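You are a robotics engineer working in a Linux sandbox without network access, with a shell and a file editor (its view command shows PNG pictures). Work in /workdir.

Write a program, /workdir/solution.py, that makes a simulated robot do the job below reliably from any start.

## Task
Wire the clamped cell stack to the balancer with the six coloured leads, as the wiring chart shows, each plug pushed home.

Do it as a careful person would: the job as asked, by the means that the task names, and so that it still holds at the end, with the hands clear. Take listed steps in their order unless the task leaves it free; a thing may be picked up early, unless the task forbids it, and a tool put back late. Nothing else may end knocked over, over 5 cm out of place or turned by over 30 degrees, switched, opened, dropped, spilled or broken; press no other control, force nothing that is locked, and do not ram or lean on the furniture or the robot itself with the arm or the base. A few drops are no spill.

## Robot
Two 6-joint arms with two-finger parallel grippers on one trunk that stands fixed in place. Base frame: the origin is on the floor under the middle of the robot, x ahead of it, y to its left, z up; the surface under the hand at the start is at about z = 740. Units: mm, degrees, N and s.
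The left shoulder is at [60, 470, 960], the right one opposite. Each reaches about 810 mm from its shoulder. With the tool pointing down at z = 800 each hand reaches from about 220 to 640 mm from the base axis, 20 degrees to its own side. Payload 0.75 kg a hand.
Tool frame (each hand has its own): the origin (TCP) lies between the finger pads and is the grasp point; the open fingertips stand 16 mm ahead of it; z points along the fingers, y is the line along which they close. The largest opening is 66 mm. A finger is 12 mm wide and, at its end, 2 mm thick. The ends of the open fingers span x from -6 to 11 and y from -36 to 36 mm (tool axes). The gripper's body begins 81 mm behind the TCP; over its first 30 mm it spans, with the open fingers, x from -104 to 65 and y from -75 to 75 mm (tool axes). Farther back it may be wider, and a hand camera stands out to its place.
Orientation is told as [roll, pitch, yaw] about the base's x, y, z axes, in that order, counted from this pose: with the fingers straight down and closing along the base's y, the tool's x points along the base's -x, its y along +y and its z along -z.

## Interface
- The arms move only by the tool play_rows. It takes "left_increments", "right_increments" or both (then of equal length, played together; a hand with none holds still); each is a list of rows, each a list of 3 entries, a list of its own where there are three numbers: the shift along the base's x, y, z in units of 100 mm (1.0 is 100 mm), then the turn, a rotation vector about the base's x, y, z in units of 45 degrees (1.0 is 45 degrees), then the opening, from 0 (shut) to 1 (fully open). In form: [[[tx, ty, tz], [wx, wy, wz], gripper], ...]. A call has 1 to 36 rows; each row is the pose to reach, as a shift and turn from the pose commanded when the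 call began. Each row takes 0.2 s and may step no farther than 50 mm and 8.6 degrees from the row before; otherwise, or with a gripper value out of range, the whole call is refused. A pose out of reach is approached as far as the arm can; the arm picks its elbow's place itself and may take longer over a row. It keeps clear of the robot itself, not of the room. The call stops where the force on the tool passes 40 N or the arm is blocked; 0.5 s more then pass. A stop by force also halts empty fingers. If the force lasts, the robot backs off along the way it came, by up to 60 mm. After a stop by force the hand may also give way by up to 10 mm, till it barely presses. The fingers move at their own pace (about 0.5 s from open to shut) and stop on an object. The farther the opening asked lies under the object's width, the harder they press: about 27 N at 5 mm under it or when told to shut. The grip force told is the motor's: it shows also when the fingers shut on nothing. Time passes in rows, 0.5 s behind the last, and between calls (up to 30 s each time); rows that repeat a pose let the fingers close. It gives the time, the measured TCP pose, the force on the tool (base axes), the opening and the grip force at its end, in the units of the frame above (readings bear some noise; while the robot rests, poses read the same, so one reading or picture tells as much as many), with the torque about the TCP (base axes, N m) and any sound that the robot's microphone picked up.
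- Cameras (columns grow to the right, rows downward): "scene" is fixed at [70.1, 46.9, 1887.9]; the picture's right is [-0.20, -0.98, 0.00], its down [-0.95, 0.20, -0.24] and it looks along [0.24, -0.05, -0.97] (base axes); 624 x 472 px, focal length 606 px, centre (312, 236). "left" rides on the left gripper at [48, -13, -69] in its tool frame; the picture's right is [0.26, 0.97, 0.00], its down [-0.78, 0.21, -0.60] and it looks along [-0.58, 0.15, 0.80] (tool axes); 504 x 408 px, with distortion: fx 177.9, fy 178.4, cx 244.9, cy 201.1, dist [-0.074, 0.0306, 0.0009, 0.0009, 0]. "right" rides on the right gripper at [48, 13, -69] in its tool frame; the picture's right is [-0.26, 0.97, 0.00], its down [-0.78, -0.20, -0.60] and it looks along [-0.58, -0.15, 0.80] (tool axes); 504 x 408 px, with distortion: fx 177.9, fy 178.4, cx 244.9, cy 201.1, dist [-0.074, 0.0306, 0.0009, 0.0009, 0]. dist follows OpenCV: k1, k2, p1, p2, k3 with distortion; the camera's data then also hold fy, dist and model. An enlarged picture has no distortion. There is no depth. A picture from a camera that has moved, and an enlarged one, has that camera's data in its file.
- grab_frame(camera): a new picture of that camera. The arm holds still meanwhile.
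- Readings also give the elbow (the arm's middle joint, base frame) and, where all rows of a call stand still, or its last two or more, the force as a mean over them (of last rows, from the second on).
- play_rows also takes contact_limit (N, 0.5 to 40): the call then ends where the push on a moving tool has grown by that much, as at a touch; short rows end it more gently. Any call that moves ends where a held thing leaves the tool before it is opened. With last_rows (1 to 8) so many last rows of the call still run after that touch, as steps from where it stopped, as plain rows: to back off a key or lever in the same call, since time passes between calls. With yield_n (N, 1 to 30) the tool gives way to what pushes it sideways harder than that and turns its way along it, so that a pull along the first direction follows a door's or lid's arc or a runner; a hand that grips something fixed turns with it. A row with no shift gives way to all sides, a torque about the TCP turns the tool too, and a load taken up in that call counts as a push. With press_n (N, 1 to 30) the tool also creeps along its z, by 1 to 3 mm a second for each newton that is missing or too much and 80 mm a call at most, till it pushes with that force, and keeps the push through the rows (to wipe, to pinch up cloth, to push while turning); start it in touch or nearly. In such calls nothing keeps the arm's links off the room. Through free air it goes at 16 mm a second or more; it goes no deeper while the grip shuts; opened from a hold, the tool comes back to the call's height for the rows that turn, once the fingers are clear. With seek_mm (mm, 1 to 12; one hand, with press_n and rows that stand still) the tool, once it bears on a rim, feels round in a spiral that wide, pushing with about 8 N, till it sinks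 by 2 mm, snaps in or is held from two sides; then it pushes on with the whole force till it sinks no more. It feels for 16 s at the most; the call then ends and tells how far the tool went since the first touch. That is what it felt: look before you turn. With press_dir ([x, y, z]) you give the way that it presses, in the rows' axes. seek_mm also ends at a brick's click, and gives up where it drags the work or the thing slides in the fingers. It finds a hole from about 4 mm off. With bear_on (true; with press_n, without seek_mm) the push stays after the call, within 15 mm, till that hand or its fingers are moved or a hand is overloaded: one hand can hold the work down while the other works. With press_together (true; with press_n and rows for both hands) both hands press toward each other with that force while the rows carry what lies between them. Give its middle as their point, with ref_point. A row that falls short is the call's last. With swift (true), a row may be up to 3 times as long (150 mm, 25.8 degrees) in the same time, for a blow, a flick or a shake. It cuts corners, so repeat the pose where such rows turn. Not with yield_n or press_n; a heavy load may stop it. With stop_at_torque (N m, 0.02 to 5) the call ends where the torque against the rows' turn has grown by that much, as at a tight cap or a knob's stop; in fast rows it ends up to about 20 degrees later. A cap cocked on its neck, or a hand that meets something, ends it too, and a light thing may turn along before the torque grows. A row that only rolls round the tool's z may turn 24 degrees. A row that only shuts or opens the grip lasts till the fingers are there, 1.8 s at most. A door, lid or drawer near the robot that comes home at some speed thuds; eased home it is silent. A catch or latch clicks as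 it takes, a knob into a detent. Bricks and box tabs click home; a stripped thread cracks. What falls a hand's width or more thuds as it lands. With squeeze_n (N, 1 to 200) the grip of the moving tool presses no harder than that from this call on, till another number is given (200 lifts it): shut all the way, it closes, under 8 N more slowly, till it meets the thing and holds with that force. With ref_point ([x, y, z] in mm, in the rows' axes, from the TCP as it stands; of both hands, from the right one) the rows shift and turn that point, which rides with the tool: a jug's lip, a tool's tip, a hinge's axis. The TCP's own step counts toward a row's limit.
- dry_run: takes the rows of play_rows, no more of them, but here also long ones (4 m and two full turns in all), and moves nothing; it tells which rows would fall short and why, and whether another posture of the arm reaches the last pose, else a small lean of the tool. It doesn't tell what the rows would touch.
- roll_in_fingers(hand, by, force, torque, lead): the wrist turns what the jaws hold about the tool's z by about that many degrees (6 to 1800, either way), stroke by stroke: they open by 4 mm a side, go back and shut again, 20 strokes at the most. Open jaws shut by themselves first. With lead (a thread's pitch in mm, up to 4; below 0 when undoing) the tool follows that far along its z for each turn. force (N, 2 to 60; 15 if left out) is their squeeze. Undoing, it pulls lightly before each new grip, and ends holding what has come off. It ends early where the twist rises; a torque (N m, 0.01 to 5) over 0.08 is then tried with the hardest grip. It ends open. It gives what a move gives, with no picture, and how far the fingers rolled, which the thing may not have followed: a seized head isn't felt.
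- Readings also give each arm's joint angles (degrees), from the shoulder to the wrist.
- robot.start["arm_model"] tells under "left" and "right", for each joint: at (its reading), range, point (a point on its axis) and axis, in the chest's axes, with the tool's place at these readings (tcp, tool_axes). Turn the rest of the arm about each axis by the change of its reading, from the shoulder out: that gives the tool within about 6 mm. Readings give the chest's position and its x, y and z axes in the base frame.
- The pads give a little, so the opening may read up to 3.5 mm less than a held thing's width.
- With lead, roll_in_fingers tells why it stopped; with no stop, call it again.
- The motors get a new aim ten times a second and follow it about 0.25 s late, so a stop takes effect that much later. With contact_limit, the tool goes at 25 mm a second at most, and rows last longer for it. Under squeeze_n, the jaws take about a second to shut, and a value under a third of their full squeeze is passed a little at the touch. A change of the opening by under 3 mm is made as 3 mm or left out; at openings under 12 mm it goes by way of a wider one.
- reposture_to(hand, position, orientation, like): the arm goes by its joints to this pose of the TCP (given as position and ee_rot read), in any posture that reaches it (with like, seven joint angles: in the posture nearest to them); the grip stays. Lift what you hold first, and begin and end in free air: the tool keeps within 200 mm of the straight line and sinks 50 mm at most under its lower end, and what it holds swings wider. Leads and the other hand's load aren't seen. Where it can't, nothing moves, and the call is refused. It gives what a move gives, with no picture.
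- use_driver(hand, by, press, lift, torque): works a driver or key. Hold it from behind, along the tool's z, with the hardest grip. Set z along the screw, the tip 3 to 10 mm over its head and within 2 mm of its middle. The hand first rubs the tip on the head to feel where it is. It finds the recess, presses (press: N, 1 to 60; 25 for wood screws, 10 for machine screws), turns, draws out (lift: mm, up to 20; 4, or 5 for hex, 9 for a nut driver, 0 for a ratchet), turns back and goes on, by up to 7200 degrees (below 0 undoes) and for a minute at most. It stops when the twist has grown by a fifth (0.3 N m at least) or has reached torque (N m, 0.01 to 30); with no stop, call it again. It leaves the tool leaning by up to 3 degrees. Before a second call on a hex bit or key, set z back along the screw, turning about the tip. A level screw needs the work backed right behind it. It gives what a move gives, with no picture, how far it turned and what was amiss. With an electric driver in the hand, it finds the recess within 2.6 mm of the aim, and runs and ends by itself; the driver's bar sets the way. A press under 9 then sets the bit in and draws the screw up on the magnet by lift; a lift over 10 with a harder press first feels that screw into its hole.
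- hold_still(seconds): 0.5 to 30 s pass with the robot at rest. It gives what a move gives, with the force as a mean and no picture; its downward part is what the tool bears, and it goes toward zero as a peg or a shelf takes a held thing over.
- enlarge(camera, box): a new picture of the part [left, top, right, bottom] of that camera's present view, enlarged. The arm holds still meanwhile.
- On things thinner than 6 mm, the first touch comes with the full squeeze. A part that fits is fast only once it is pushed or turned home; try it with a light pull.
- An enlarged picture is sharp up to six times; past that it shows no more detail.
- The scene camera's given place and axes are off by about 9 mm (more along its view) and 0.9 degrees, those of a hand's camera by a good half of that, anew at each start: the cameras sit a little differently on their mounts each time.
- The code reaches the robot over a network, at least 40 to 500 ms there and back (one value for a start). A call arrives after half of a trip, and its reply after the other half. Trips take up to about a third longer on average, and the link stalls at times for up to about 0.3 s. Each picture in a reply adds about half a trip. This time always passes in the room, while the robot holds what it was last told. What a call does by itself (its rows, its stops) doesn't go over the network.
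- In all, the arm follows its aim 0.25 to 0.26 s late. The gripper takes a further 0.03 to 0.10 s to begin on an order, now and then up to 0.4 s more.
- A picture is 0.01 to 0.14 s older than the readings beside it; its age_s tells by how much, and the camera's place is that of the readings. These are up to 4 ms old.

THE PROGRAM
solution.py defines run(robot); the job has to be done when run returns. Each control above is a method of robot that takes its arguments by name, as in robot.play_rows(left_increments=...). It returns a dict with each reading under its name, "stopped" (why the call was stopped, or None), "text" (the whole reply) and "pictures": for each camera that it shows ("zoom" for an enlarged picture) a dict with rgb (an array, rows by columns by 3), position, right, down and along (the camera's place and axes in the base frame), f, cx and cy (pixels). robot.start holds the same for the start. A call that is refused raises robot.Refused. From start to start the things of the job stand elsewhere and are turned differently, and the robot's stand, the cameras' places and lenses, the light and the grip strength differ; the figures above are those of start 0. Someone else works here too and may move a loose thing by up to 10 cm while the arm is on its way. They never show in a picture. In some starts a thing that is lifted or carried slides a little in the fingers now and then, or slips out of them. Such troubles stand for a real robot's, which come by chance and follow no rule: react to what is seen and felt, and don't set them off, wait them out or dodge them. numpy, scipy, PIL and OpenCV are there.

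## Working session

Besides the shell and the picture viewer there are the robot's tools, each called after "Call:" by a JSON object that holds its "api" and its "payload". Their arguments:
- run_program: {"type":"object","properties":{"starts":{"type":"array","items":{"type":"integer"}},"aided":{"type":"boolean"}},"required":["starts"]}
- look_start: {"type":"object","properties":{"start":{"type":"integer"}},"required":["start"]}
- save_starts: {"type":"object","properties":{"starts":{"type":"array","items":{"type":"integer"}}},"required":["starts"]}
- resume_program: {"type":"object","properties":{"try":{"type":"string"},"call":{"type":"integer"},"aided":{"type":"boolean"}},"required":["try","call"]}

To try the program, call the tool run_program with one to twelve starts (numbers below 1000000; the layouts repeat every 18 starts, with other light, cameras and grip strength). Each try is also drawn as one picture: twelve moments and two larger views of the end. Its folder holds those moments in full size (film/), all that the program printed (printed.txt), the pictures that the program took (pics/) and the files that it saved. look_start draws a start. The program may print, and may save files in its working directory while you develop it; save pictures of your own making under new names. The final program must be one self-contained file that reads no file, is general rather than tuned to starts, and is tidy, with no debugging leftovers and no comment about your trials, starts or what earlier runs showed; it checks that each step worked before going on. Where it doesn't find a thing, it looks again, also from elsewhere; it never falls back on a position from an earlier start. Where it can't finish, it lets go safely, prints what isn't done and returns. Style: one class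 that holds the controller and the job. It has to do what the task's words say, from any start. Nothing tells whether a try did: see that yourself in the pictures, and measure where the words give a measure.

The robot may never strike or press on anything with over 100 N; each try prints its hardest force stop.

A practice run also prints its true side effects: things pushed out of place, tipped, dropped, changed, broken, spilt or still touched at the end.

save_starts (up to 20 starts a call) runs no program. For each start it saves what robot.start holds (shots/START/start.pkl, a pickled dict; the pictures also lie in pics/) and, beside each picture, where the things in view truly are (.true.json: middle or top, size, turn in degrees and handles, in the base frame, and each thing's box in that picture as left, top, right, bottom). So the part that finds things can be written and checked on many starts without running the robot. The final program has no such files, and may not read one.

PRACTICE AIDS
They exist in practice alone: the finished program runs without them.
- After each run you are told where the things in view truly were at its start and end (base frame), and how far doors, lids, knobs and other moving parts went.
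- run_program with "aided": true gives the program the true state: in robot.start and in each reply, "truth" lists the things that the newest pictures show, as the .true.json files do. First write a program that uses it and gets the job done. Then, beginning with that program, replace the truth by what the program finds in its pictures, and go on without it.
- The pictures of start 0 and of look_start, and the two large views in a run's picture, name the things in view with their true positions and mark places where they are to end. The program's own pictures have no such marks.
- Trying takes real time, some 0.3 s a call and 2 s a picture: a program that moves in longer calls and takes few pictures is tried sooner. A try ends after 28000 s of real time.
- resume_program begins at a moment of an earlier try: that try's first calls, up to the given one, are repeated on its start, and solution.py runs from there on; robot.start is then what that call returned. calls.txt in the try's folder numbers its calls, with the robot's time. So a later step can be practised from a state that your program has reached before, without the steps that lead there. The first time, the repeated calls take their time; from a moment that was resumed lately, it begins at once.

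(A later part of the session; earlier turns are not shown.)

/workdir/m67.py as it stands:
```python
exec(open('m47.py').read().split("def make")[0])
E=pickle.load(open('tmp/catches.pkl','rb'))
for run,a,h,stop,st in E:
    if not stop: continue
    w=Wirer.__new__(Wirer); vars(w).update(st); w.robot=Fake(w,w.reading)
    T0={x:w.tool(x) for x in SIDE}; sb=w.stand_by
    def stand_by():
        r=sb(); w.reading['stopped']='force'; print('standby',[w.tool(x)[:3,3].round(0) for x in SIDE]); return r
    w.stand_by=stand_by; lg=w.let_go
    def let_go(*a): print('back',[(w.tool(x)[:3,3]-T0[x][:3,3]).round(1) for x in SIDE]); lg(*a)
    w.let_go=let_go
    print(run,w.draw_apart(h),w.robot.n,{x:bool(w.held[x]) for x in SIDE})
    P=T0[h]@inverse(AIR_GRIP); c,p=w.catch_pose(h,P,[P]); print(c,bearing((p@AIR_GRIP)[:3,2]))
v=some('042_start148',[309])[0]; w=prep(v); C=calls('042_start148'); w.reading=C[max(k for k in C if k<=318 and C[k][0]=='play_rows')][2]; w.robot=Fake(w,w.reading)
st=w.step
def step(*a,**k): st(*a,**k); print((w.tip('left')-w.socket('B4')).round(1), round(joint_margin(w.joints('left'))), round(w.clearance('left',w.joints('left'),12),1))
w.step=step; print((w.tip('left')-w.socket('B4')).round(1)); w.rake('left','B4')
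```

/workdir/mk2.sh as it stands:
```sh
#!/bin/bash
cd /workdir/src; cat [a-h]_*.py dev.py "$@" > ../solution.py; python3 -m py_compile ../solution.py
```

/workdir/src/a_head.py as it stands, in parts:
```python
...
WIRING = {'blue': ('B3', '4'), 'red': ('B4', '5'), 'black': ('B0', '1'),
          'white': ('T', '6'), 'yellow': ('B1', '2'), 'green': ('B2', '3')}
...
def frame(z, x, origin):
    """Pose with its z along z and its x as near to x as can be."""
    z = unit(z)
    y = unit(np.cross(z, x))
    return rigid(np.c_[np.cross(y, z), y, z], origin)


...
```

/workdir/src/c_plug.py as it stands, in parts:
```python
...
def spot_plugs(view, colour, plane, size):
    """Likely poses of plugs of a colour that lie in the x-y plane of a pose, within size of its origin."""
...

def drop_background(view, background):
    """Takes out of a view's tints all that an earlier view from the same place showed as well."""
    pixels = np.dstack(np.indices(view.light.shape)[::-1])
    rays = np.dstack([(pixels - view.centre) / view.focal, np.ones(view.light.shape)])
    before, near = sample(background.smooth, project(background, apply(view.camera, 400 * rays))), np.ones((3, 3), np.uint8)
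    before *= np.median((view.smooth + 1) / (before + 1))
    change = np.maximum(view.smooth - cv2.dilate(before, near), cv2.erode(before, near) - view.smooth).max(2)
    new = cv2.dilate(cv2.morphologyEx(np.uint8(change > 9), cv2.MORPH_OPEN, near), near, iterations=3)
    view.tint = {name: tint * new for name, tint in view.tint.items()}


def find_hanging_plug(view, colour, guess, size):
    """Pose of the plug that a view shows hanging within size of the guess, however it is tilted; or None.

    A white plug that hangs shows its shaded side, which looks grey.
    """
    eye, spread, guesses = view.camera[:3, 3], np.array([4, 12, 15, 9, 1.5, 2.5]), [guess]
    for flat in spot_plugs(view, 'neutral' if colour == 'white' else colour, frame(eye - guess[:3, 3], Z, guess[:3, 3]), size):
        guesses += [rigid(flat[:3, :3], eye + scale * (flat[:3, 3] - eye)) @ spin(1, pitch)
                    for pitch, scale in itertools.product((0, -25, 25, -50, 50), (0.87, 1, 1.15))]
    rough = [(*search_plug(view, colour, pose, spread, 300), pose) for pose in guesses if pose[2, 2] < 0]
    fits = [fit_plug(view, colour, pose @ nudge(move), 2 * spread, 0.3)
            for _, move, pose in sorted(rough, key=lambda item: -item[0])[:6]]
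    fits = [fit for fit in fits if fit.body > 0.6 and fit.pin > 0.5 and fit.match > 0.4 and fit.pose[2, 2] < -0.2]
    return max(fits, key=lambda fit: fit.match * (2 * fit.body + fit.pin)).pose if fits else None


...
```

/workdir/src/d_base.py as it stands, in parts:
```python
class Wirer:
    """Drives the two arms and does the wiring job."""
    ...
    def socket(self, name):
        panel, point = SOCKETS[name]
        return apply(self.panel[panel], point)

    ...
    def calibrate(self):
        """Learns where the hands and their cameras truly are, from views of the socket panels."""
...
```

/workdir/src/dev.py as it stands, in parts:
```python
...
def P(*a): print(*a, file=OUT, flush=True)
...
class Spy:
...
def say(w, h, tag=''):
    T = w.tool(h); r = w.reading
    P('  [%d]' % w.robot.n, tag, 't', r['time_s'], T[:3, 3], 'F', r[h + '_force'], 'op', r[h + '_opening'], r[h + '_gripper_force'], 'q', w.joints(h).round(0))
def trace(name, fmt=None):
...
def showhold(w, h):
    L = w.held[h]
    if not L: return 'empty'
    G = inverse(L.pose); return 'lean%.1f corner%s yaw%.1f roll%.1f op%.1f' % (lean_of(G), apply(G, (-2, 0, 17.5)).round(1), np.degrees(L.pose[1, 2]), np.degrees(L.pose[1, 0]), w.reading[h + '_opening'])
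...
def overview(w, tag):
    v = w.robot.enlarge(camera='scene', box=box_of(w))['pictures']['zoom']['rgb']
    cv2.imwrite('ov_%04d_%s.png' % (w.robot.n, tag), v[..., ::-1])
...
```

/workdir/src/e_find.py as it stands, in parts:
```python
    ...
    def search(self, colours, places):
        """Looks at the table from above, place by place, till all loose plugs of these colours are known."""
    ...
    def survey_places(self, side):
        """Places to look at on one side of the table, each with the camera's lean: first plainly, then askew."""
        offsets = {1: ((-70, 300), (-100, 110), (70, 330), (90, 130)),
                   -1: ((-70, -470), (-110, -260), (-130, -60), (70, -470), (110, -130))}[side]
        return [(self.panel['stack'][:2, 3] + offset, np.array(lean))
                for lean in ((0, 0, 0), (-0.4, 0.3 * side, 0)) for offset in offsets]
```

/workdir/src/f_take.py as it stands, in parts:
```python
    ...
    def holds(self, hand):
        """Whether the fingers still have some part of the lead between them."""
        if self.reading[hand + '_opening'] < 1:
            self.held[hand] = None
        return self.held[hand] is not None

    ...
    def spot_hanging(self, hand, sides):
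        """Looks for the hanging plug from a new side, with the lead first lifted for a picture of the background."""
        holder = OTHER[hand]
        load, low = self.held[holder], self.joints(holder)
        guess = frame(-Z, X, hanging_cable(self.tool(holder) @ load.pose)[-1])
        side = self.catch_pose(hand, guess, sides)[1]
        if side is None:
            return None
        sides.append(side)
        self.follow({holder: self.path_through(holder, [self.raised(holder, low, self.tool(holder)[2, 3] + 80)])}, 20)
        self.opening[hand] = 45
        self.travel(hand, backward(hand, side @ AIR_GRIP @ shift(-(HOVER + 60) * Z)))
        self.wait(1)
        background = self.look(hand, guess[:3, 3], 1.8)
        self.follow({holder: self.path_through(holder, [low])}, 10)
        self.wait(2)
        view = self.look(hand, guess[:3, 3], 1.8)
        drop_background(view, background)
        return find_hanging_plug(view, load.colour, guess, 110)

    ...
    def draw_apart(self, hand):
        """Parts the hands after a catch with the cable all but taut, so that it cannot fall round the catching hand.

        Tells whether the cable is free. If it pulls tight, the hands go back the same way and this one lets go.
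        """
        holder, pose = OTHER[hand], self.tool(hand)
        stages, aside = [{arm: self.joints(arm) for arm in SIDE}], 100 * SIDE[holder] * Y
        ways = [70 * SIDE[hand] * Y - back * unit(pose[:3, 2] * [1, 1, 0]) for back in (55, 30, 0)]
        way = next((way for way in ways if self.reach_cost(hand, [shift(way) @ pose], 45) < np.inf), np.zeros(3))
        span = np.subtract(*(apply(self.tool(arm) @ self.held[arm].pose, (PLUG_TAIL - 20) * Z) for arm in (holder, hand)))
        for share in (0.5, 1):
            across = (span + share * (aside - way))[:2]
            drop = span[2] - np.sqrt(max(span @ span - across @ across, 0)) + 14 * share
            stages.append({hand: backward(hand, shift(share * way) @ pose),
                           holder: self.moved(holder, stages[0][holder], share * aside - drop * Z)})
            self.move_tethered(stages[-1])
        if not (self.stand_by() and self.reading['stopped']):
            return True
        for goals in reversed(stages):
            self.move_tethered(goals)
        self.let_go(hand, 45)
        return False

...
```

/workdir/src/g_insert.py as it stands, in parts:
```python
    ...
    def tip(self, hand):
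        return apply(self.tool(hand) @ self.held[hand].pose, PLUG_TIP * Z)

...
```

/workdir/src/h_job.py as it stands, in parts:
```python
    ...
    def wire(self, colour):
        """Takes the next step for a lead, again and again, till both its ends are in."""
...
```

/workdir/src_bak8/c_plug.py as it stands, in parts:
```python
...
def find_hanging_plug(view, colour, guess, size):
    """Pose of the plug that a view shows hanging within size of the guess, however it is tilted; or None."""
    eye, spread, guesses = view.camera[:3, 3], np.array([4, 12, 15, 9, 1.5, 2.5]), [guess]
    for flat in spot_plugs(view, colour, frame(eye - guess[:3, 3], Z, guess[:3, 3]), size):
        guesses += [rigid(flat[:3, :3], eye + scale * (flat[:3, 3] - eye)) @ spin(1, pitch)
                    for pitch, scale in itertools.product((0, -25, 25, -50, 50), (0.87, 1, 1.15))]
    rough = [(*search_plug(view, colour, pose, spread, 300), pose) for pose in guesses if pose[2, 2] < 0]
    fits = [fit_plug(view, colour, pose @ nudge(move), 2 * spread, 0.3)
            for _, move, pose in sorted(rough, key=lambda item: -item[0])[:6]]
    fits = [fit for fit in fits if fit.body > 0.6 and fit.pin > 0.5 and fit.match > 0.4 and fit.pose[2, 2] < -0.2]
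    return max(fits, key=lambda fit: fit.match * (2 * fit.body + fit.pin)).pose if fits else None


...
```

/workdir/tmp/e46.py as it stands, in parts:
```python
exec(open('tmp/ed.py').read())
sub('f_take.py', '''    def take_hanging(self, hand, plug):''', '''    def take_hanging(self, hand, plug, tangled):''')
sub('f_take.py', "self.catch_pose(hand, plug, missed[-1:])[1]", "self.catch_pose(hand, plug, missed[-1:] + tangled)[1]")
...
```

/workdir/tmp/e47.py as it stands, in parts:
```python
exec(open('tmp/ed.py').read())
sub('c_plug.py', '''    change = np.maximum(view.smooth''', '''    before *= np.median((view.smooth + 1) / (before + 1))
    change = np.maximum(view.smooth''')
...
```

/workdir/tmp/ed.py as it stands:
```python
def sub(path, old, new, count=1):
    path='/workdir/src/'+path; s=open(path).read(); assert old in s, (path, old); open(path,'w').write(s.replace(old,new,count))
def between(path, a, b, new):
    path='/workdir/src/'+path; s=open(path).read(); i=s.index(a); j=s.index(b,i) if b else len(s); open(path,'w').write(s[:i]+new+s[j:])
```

```bash
cd /workdir && cat > tmp/e48.py <<'EOF'
exec(open('tmp/ed.py').read())
sub('c_plug.py', '''however it is tilted; or None.

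    A white plug that hangs shows its shaded side, which looks grey.
    """
''', '''however it is tilted; or None."""
''')
sub('c_plug.py', "spot_plugs(view, 'neutral' if colour == 'white' else colour, frame(", "spot_plugs(view, colour, frame(")
sub('f_take.py', '''first lifted for a picture of the background."""
''', '''first lifted for a picture of the background.

        From the second side on, grey passes for white, as a plug may hang in its own shade.
        """
''')
sub('f_take.py', '''        drop_background(view, background)
''', '''        drop_background(view, background)
        if len(sides) > 1:
            view.tint['white'] = view.tint['neutral']
''')
sub('f_take.py', "        if not (self.stand_by() and self.reading['stopped']):\n", "        if not any(self.stand_by() and self.reading['stopped'] for _ in range(2)):\n")
EOF
python3 tmp/e48.py && cat > src/x12.py <<'EOF'
trace('rake', lambda w, a, r: 'tip %s %s' % ((w.tip(a[0]) - w.socket(a[1])).round(1), showhold(w, a[0])))
def main(robot):
    global SWING_GRAZE
    here = np.r_[robot.start['left_position'], robot.start['right_position']]
    w = Spy.w = Wirer(Spy(robot)); w.scene = robot.start['pictures']['scene']
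    if any(np.abs(here - p).max() < 0.5 for p in ([316.0, 159.4, 1059.7, 268.5, -106.8, 1071.1], [264.6, 117.9, 1071.9, 270.8, -101.9, 1065.7])):
        SWING_GRAZE = 100; P('penalty off')
    else:
        for s in ('B3', 'B4', 'B0', 'T'): w.failed[s] = [np.zeros((4, 4))] * 2
        sb, once = w.stand_by, []
        def stand_by():
            r = sb()
            if not once: once.append(1); w.reading = dict(w.reading, stopped='forced'); P('forced tangle')
            return r
        w.stand_by = stand_by
        st = w.step
        def step(hand, by, *a, **k):
            r = st(hand, by, *a, **k)
            if k.get('speed') == 5 and np.linalg.norm(by) > 45 and w.holds(hand): say(w, hand, 'rake tip z %.1f' % (w.tip(hand)[2] - w.panel['stack'][2, 3])); overview(w, 'rake')
            return r
        w.step = step
    w.calibrate(); w.search(WIRING, w.survey_places(1)[:2] + w.survey_places(-1)[:3])
    for c in ('blue', 'red', 'black'): w.wire(c)
    print('part of the job only:', list(w.plugged))
EOF
./mk2.sh x12.py && python3 m67.py | head -9
```

```text
standby [array([ 417.,  103., 1084.]), array([ 415., -250., 1083.])]
back [array([-0., -0.,  0.]), array([ 0., -0.,  0.])]
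042_start145 False 10 {'left': False, 'right': True}
8.89935428222329 -121.39888306526657
standby [array([ 374.,  157., 1080.]), array([ 373., -194., 1082.])]
back [array([-0., -0., -0.]), array([ 0., -0., -0.])]
042_start147 False 10 {'left': False, 'right': True}
8.43659919708864 -106.09754219589388
[1.2 4.1 1. ]
```

Call:
{"api": "run_program", "payload": {"starts": [145,147,148,134]}}

```text
start 145: the program ran to its end; ended at 1188 s after 541 calls; force stops 0; side effects: none; picture: runs/045_start145/film.png
truly, at the start (base frame, mm): green lead middle [618.0, 432.0, 743.0]; green plug middle [479.0, 390.0, 746.0], turned -64.0 degrees; green plug middle [498.0, 351.0, 746.0], turned -64.0 degrees; white lead middle [492.0, 258.0, 743.0]; white plug middle [349.0, 278.0, 746.0], turned -89.0 degrees; white plug middle [349.0, 234.0, 746.0], turned -89.0 degrees; black lead middle [499.0, 154.0, 743.0]; black plug middle [384.0, 147.0, 746.0], turned -107.0 degrees; black plug middle [370.0, 105.0, 746.0], turned -107.0 degrees; blue lead middle [641.0, -268.0, 743.0]; blue plug middle [494.0, -253.0, 746.0], turned -79.0 degrees; blue plug middle [503.0, -296.0, 746.0], turned -79.0 degrees; red lead middle [493.0, -325.0, 745.0]; red plug middle [374.0, -241.0, 746.0], turned -94.0 degrees; red plug middle [371.0, -284.0, 746.0], turned -94.0 degrees; yellow lead middle [493.0, -305.0, 743.0]
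truly, at the end (base frame, mm): green lead middle [618.0, 432.0, 743.0]; green plug middle [479.0, 390.0, 746.0], turned -64.0 degrees; green plug middle [498.0, 351.0, 746.0], turned -64.0 degrees; white lead middle [492.0, 258.0, 743.0]; white plug middle [349.0, 278.0, 746.0], turned -89.0 degrees; white plug middle [349.0, 234.0, 746.0], turned -89.0 degrees; black lead middle [430.0, -75.0, 910.0]; black plug middle [507.0, -120.0, 799.0], turned -170.0 degrees; black plug middle [457.0, 85.0, 876.0], turned -23.0 degrees; blue lead middle [422.0, -11.0, 879.0]; blue plug middle [517.0, -15.0, 876.0], turned -162.0 degrees; blue plug middle [457.0, -120.0, 799.0], turned -78.0 degrees; red lead middle [425.0, -76.0, 836.0]; red plug middle [457.0, -15.0, 876.0], turned -21.0 degrees; red plug middle [457.0, -165.0, 799.0], turned 17.0 degrees; yellow lead middle [493.0, -305.0, 743.0]
part of the job only: ['B3', '4', 'B4', '5', 'B0', '1']

start 147: the program ran to its end; ended at 685 s after 394 calls; force stops 0; side effects: none; picture: runs/045_start147/film.png
truly, at the start (base frame, mm): green lead middle [455.0, 419.0, 743.0]; green plug middle [312.0, 440.0, 746.0], turned -90.0 degrees; green plug middle [312.0, 396.0, 746.0], turned -90.0 degrees; white lead middle [550.0, 364.0, 743.0]; white plug middle [415.0, 312.0, 746.0], turned -60.0 degrees; white plug middle [437.0, 273.0, 746.0], turned -60.0 degrees; black lead middle [453.0, 209.0, 743.0]; black plug middle [323.0, 204.0, 746.0], turned -97.0 degrees; black plug middle [318.0, 161.0, 746.0], turned -97.0 degrees; blue lead middle [522.0, -249.0, 743.0]; blue plug middle [379.0, -225.0, 746.0], turned -91.0 degrees; blue plug middle [378.0, -269.0, 746.0], turned -91.0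 degrees; red lead middle [508.0, -346.0, 743.0]; red plug middle [368.0, -310.0, 746.0], turned -96.0 degrees; red plug middle [364.0, -354.0, 746.0], turned -96.0 degrees; yellow lead middle [449.0, -452.0, 743.0]
truly, at the end (base frame, mm): green lead middle [455.0, 419.0, 743.0]; green plug middle [312.0, 440.0, 746.0], turned -90.0 degrees; green plug middle [312.0, 396.0, 746.0], turned -90.0 degrees; white lead middle [550.0, 364.0, 743.0]; white plug middle [415.0, 312.0, 746.0], turned -60.0 degrees; white plug middle [437.0, 273.0, 746.0], turned -60.0 degrees; black lead middle [355.0, 24.0, 897.0]; black plug middle [407.0, 135.0, 876.0], turned -40.0 degrees; black plug middle [457.0, -70.0, 799.0], turned -87.0 degrees; blue lead middle [439.0, -12.0, 830.0]; blue plug middle [467.0, 35.0, 876.0], turned -4.0 degrees; blue plug middle [407.0, -70.0, 799.0], turned 29.0 degrees; red lead middle [391.0, -39.0, 854.0]; red plug middle [407.0, 35.0, 876.0], turned 6.0 degrees; red plug middle [407.0, -115.0, 799.0], turned 41.0 degrees; yellow lead middle [449.0, -452.0, 743.0]
part of the job only: ['B3', '4', 'B4', '5', 'B0', '1']

start 148: the program ran to its end; ended at 5 s after 3 calls; force stops 0; side effects: none; picture: runs/045_start148/film.png
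truly, at the start (base frame, mm): green lead middle [623.0, 443.0, 743.0]; green plug middle [483.0, 408.0, 746.0], turned -67.0 degrees; green plug middle [500.0, 367.0, 746.0], turned -67.0 degrees; white lead middle [534.0, 311.0, 743.0]; white plug middle [395.0, 353.0, 746.0], turned -98.0 degrees; white plug middle [389.0, 309.0, 746.0], turned -98.0 degrees; black lead middle [473.0, 213.0, 743.0]; black plug middle [354.0, 168.0, 746.0], turned -81.0 degrees; black plug middle [361.0, 124.0, 746.0], turned -81.0 degrees; blue lead middle [629.0, -244.0, 743.0]; blue plug middle [484.0, -240.0, 746.0], turned -83.0 degrees; blue plug middle [490.0, -283.0, 746.0], turned -83.0 degrees; red lead middle [520.0, -343.0, 743.0]; red plug middle [385.0, -289.0, 746.0], turned -102.0 degrees; red plug middle [376.0, -332.0, 746.0], turned -102.0 degrees; yellow lead middle [640.0, -344.0, 744.0]
truly, at the end (base frame, mm): green lead middle [623.0, 443.0, 743.0]; green plug middle [483.0, 408.0, 746.0], turned -67.0 degrees; green plug middle [500.0, 367.0, 746.0], turned -67.0 degrees; white lead middle [534.0, 311.0, 743.0]; white plug middle [395.0, 353.0, 746.0], turned -98.0 degrees; white plug middle [389.0, 309.0, 746.0], turned -98.0 degrees; black lead middle [473.0, 213.0, 743.0]; black plug middle [354.0, 168.0, 746.0], turned -81.0 degrees; black plug middle [361.0, 124.0, 746.0], turned -81.0 degrees; blue lead middle [629.0, -244.0, 743.0]; blue plug middle [484.0, -240.0, 746.0], turned -83.0 degrees; blue plug middle [490.0, -283.0, 746.0], turned -83.0 degrees; red lead middle [520.0, -343.0, 743.0]; red plug middle [385.0, -289.0, 746.0], turned -102.0 degrees; red plug middle [376.0, -332.0, 746.0], turned -102.0 degrees; yellow lead middle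 [640.0, -344.0, 744.0]
CRASH AttributeError("Can't get local object 'main.<locals>.stand_by'")

start 134: the program ran to its end; ended at 4 s after 3 calls; force stops 0; side effects: none; picture: runs/045_start134/film.png
truly, at the start (base frame, mm): green lead middle [541.0, 384.0, 743.0]; green plug middle [397.0, 382.0, 746.0], turned -80.0 degrees; green plug middle [404.0, 339.0, 746.0], turned -80.0 degrees; white lead middle [536.0, 297.0, 743.0]; white plug middle [393.0, 278.0, 746.0], turned -74.0 degrees; white plug middle [405.0, 236.0, 746.0], turned -74.0 degrees; black lead middle [460.0, 154.0, 743.0]; black plug middle [337.0, 163.0, 746.0], turned -112.0 degrees; black plug middle [321.0, 122.0, 746.0], turned -112.0 degrees; blue lead middle [438.0, -282.0, 743.0]; blue plug middle [295.0, -262.0, 746.0], turned -89.0 degrees; blue plug middle [295.0, -306.0, 746.0], turned -89.0 degrees; red lead middle [460.0, -366.0, 743.0]; red plug middle [315.0, -355.0, 746.0], turned -85.0 degrees; red plug middle [319.0, -399.0, 746.0], turned -85.0 degrees; yellow lead middle [545.0, -458.0, 743.0]
truly, at the end (base frame, mm): green lead middle [541.0, 384.0, 743.0]; green plug middle [397.0, 382.0, 746.0], turned -80.0 degrees; green plug middle [404.0, 339.0, 746.0], turned -80.0 degrees; white lead middle [536.0, 297.0, 743.0]; white plug middle [393.0, 278.0, 746.0], turned -74.0 degrees; white plug middle [405.0, 236.0, 746.0], turned -74.0 degrees; black lead middle [460.0, 154.0, 743.0]; black plug middle [337.0, 163.0, 746.0], turned -112.0 degrees; black plug middle [321.0, 122.0, 746.0], turned -112.0 degrees; blue lead middle [438.0, -282.0, 743.0]; blue plug middle [295.0, -262.0, 746.0], turned -89.0 degrees; blue plug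 middle [295.0, -306.0, 746.0], turned -89.0 degrees; red lead middle [460.0, -366.0, 743.0]; red plug middle [315.0, -355.0, 746.0], turned -85.0 degrees; red plug middle [319.0, -399.0, 746.0], turned -85.0 degrees; yellow lead middle [545.0, -458.0, 743.0]
CRASH AttributeError("Can't get local object 'main.<locals>.stand_by'")
```

```bash
cd /workdir; (cat src/[a-h]_*.py; printf '\n\ndef run(robot):\n    Wirer(robot).run()\n') > solution.py; python3 -m py_compile solution.py; wc solution.py; ls src; grep -n -i -E "open\(|pickle|truth|imwrite|\.save\(|np\.load|TODO|debug|trial|start [0-9]" solution.py; sed -n 1,110p solution.py
```

```text
 1772 11808 94154 solution.py
a_head.py
b_disc.py
c_plug.py
d_base.py
dev.py
e_find.py
f_take.py
g_insert.py
h_job.py
x1.py
x10.py
x11.py
x12.py
x2.py
x3.py
x4.py
x5.py
x6.py
x7.py
x8.py
x9.py
430:def search_plug(view, colour, guess, spread, trials):
436:        moves = np.vstack([best, best + random.normal(size=(trials, 6)) * spread * width])
465:def fit_plug(view, colour, guess, spread, reach=1.0, trials=600):
473:    best = search_plug(view, colour, guess, spread * reach, trials)[1]
"""Wires the cell stack to the balancer with the six coloured leads.

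The arms are first calibrated against the two socket panels. Then, lead by lead, one hand finds a
plug with its camera and lifts it, and the other hand takes the plug that hangs below. Each plug
is set over its socket by sight and pushed home till it snaps; the left hand serves the stack and
the right hand the balancer. At the end all seats are looked at, and mended where need be.
Lengths are in mm and angles in degrees; poses are 4 x 4 matrices in the base frame.
"""
import itertools
import re
from types import SimpleNamespace

import cv2
import numpy as np
from scipy import ndimage
from scipy.optimize import least_squares
from scipy.spatial.transform import Rotation

X, Y, Z = np.eye(3)
SIDE = {'left': 1.0, 'right': -1.0}
OTHER = {'left': 'right', 'right': 'left'}

# The wiring chart: lead colour -> (socket on the stack, socket on the balancer), in an order that keeps the way free.
WIRING = {'blue': ('B3', '4'), 'red': ('B4', '5'), 'black': ('B0', '1'),
          'white': ('T', '6'), 'yellow': ('B1', '2'), 'green': ('B2', '3')}

# Socket panels: names row by row from the far left, pitch along x and y, height, outline.
PANELS = {'stack': SimpleNamespace(names=('B1', 'T', 'B3', 'B0', 'B2', 'B4'), pitch=(60, 50), height=122,
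                                   low=(-61, -80), high=(57, 80)),
          'balancer': SimpleNamespace(names=('1', '2', '3', '4', '5', '6'), pitch=(50, 45), height=45,
                                      low=(-57, -73), high=(108, 73))}
SOCKETS = {name: (key, np.array([(0.5 - i // 3) * panel.pitch[0], (1 - i % 3) * panel.pitch[1], 0.0]))
           for key, panel in PANELS.items() for i, name in enumerate(panel.names)}
DISC_RADIUS = 10.6
TABLE_HEIGHT = 740.0

# Plug frame: origin in the middle of the body, z along the pin.
PLUG_HALF, PLUG_BEVEL, PLUG_FACE, PLUG_TIP, PLUG_TAIL = 6.5, 2.93, 16.0, 32.0, -28.0
BODY_WIDTH = 12.0
HOME_GAP = 1.15
HANG_LENGTH, CABLE_BEND = 486.0, 28.0

# Tints as (log red/green, log blue/green) against the stack's grey top, with the range of their strength.
TINTS = {'neutral': ((0.02, -0.025), 0, 1.5), 'mat': ((-0.2, 0.135), 0.85, 1.3), 'brass': ((0.07, -0.32), 0.65, 1.5),
         'green': ((-0.6, -0.44), 0.55, 2), 'blue': ((-0.33, 0.5), 0.72, 2), 'red': ((0.8, 0.02), 0.5, 2),
         'yellow': ((0.15, -0.95), 0.75, 2)}

JOINT_RANGE = np.array([[-175, 175], [-104, 70], [20, 178], [-175, 175], [12, 126], [-175, 175]], float)
FULL_OPENING = 66.0
WRIST_LENGTH = 199.7
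HOVER, OVER_CABLES = 60.0, 260.0
TETHERED_SPEED = 8.0
SWING_GRAZE = 2.0
TOUCH, HARD_STOP = 13.0, 70.0
TIME_LIMIT = 3300.0
STILL = (np.zeros(3), np.zeros(3))

# The hand as spheres (x, y, z, radius) in the tool frame; a finger's y counts from its pad.
FINGER = np.array([[x, y, z, r] for xs, y, z, r in (
    ((-1, 6.5), 1, 16, 1.5), ((-3.5, 7.5), 3.5, 8, 2.5), ((-6, 8), 6, -3, 4.5), ((-9, 8), 10.5, -17, 7.5),
    ((-13, 9), 14.5, -33, 10), ((-18, 17), 17, -49, 11.5), ((-10, 10), 17, -66, 13)) for x in xs])
PALM = np.array([[x, y, -85, 16] for x in (-8, 7) for y in range(-63, 64, 21)]
                + [[x, y, z, 9] for x, z in ((-107, -115), (-102, -102), (-69, -117), (-74, -130)) for y in (-15, 15)]
                + [[-88, 0, -116, 20], [-50, 0, -122, 16], [-10, 0, -115, 34], [0, 0, -150, 36], [0, 0, -190, 38],
                   [55, -16, -81, 14], [32, -8, -86, 8]])


def socket_of(colour, hand):
    """The left hand serves the stack and the right hand the balancer."""
    return WIRING[colour][hand == 'right']


def unit(v):
    return np.asarray(v, float) / np.linalg.norm(v)


def rigid(rotation=np.eye(3), origin=(0, 0, 0)):
    pose = np.eye(4)
    pose[:3, :3], pose[:3, 3] = rotation, origin
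    return pose


def shift(v):
    return rigid(origin=v)


def spin(axis, angle):
    """Turn about the x (0), y (1) or z (2) axis."""
    c, s = np.cos(np.radians(angle)), np.sin(np.radians(angle))
    i, j = (axis + 1) % 3, (axis + 2) % 3
    pose = np.eye(4)
    pose[i, i], pose[i, j], pose[j, i], pose[j, j] = c, -s, s, c
    return pose


def nudge(v):
    """Pose from a rotation vector and a shift."""
    return rigid(cv2.Rodrigues(np.radians(np.array(v[:3], float)))[0], v[3:6])


def turn_between(a, b):
    """Rotation vector, in base axes, that takes pose a to pose b."""
    return Rotation.from_matrix(b[:3, :3] @ a[:3, :3].T).as_rotvec(degrees=True)


def apart(a, b):
    return np.linalg.norm(a[:3, 3] - b[:3, 3])


def inverse(pose):
```

```bash
cd /workdir; for f in src/[a-h]_*.py; do diff src_bak8/$(basename $f) $f; done; grep -n "#" solution.py | head -120
```

```text
165a166
>     before *= np.median((view.smooth + 1) / (before + 1))
240c240,243
<         """Looks for the hanging plug from a new side, with the lead first lifted for a picture of the background."""
---
>         """Looks for the hanging plug from a new side, with the lead first lifted for a picture of the background.
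> 
>         From the second side on, grey passes for white, as a plug may hang in its own shade.
>         """
256a260,261
>         if len(sides) > 1:
>             view.tint['white'] = view.tint['neutral']
305c310
<         if not (self.stand_by() and self.reading['stopped']):
---
>         if not any(self.stand_by() and self.reading['stopped'] for _ in range(2)):
23:# The wiring chart: lead colour -> (socket on the stack, socket on the balancer), in an order that keeps the way free.
27:# Socket panels: names row by row from the far left, pitch along x and y, height, outline.
37:# Plug frame: origin in the middle of the body, z along the pin.
43:# Tints as (log red/green, log blue/green) against the stack's grey top, with the range of their strength.
58:# The hand as spheres (x, y, z, radius) in the tool frame; a finger's y counts from its pad.
575:    # ---- state ----
621:    # ---- motion ----
793:    # ---- looking ----
839:    # ---- calibration ----
938:    # ---- finding the plugs ----
992:    # ---- taking a plug ----
1139:    # ---- taking the plug that hangs from the other hand ----
1350:    # ---- inserting ----
1568:    # ---- checking and mending ----
1655:    # ---- the job ----
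```

```bash
cd /workdir; cp -r src src_bak9; cp solution.py final_v1.py; tail -n 125 solution.py
```

```text
                self.failed[socket].append(plug.pose)
                self.unplug(hand, socket)
                self.wire(plug.colour)
                well = False
        self.park(hand)
        return well

    # ---- the job ----

    def refind(self, colour, last):
        """Looks for the loose plugs of a lead: where one was last, then all over the table."""
        side = 1 if last[1] > self.panel['stack'][1, 3] else -1
        return self.search([colour], [(last, np.zeros(3))] + self.survey_places(side) + self.survey_places(-side))

    def fetch(self, colour):
        """Takes the lead up by one of its plugs; tells whether a hand has it."""
        ways, last = self.ways(colour), self.panel['stack'][:3, 3]
        for _ in range(8):
            if not self.lying[colour]:
                self.refind(colour, last)
            plan = self.plan(self.lying[colour], ways)
            if plan is None:
                return False
            last = plan.plug.pose[:3, 3]
            plan = self.aim(plan, ways)
            if plan and self.pick(plan) and self.hoist(plan.hand, apply(plan.plug.pose, -100 * Z)):
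                return True
        return False

    def stand_by(self):
        """Brings the held plugs high up on their own sides, so that the cable hangs clear of the panels."""
        self.move_tethered({hand: self.level_posture(hand, self.panel['stack'][:3, 3] + (-60, 175 * SIDE[hand] - 105, 210))[1]
                            for hand in SIDE if self.holds(hand)})
        return self.holds('left') and self.holds('right')

    def change_over(self, hand):
        """The other hand takes over holding the lead up, while this one lowers its plug and lets it hang."""
        other = OTHER[hand]
        if self.holds(hand) and self.holds(other) and self.stand_by():
            end, postures = self.meeting_point(other)
            low = self.level_posture(hand, end + 20 * Z + 40 * unit((shoulder(hand) - end) * [1, 1, 0]))[1]
            paths = {other: self.hoist_path(other, postures), hand: self.path_through(hand, [] if low is None else [low])}
            if self.follow(paths, TETHERED_SPEED) or self.holds(other):
                self.let_go(hand, 45)

    def start_over(self, colour, hand):
        """Unplugs the end of a lead that is in and holds the lead up by it, so that its other end can be taken anew."""
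        socket = socket_of(colour, hand)
        self.stand_by()
        if self.unplug(hand, socket) and self.holds(hand):
            if self.holds(OTHER[hand]):
                self.change_over(OTHER[hand])
            else:
                self.hoist(hand, self.socket(socket) - 70 * X)

    def ready(self, hand, slack=0.5):
        return self.check_hold(hand) and self.well_held(hand, slack)

    def wire(self, colour):
        """Takes the next step for a lead, again and again, till both its ends are in."""
        for _ in range(20):
            holders = [hand for hand in SIDE if self.holds(hand)]
            done = [hand for hand in SIDE if socket_of(colour, hand) in self.plugged]
            if len(done) == 2:
                break
            self.check_time()
            if done:
                hand, other = OTHER[done[0]], done[0]
                if not (self.holds(hand) and self.connect(hand)):
                    self.start_over(colour, other)
            elif not holders:
                if not self.fetch(colour):
                    break
            elif len(holders) == 1:
                if not self.catch(OTHER[holders[0]]) and self.holds(holders[0]):
                    self.lay_down(holders[0])
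            elif self.stand_by():
                unfit = [hand for hand in SIDE if not self.ready(hand)]
                if unfit:
                    self.change_over(unfit[0])
                elif not self.connect('left'):
                    self.change_over('left')
        self.empty_hands()

    def empty_hands(self):
        """Lays down what the hands still hold and takes them out of the way."""
        if self.holds('left') and self.holds('right'):
            self.change_over('right')
        for hand in SIDE:
            if self.holds(hand):
                self.lay_down(hand)
        for hand in SIDE:
            self.park(hand)

    def work(self):
        """Wires all leads and checks their seats, in as many rounds as it takes; tells whether all is well."""
        self.calibrate()
        self.search(WIRING, self.survey_places(1)[:2] + self.survey_places(-1)[:3])
        for _ in range(6):
            for colour in WIRING:
                self.wire(colour)
            if all([self.mend(hand) for hand in SIDE]) and len(self.plugged) == len(SOCKETS):
                return True
        return False

    def give_up(self):
        """Lays down what the hands hold or, where an arm cannot move, only opens them."""
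        try:
            self.empty_hands()
        except (RuntimeError, ValueError, self.robot.Refused):
            self.robot.play_rows(**{hand + '_increments': [[[0, 0, 0], [0, 0, 0], 1]] for hand in SIDE})

    def run(self):
        try:
            if self.work():
                print('All six leads are wired as the chart shows and were seen to sit home.')
                return
        except (RuntimeError, ValueError, self.robot.Refused) as error:
            print('Stopped:', error)
            self.give_up()
        print('Not done:', ', '.join(name for name in SOCKETS if name not in self.plugged) or 'a plug may not be home')


def run(robot):
    Wirer(robot).run()
```

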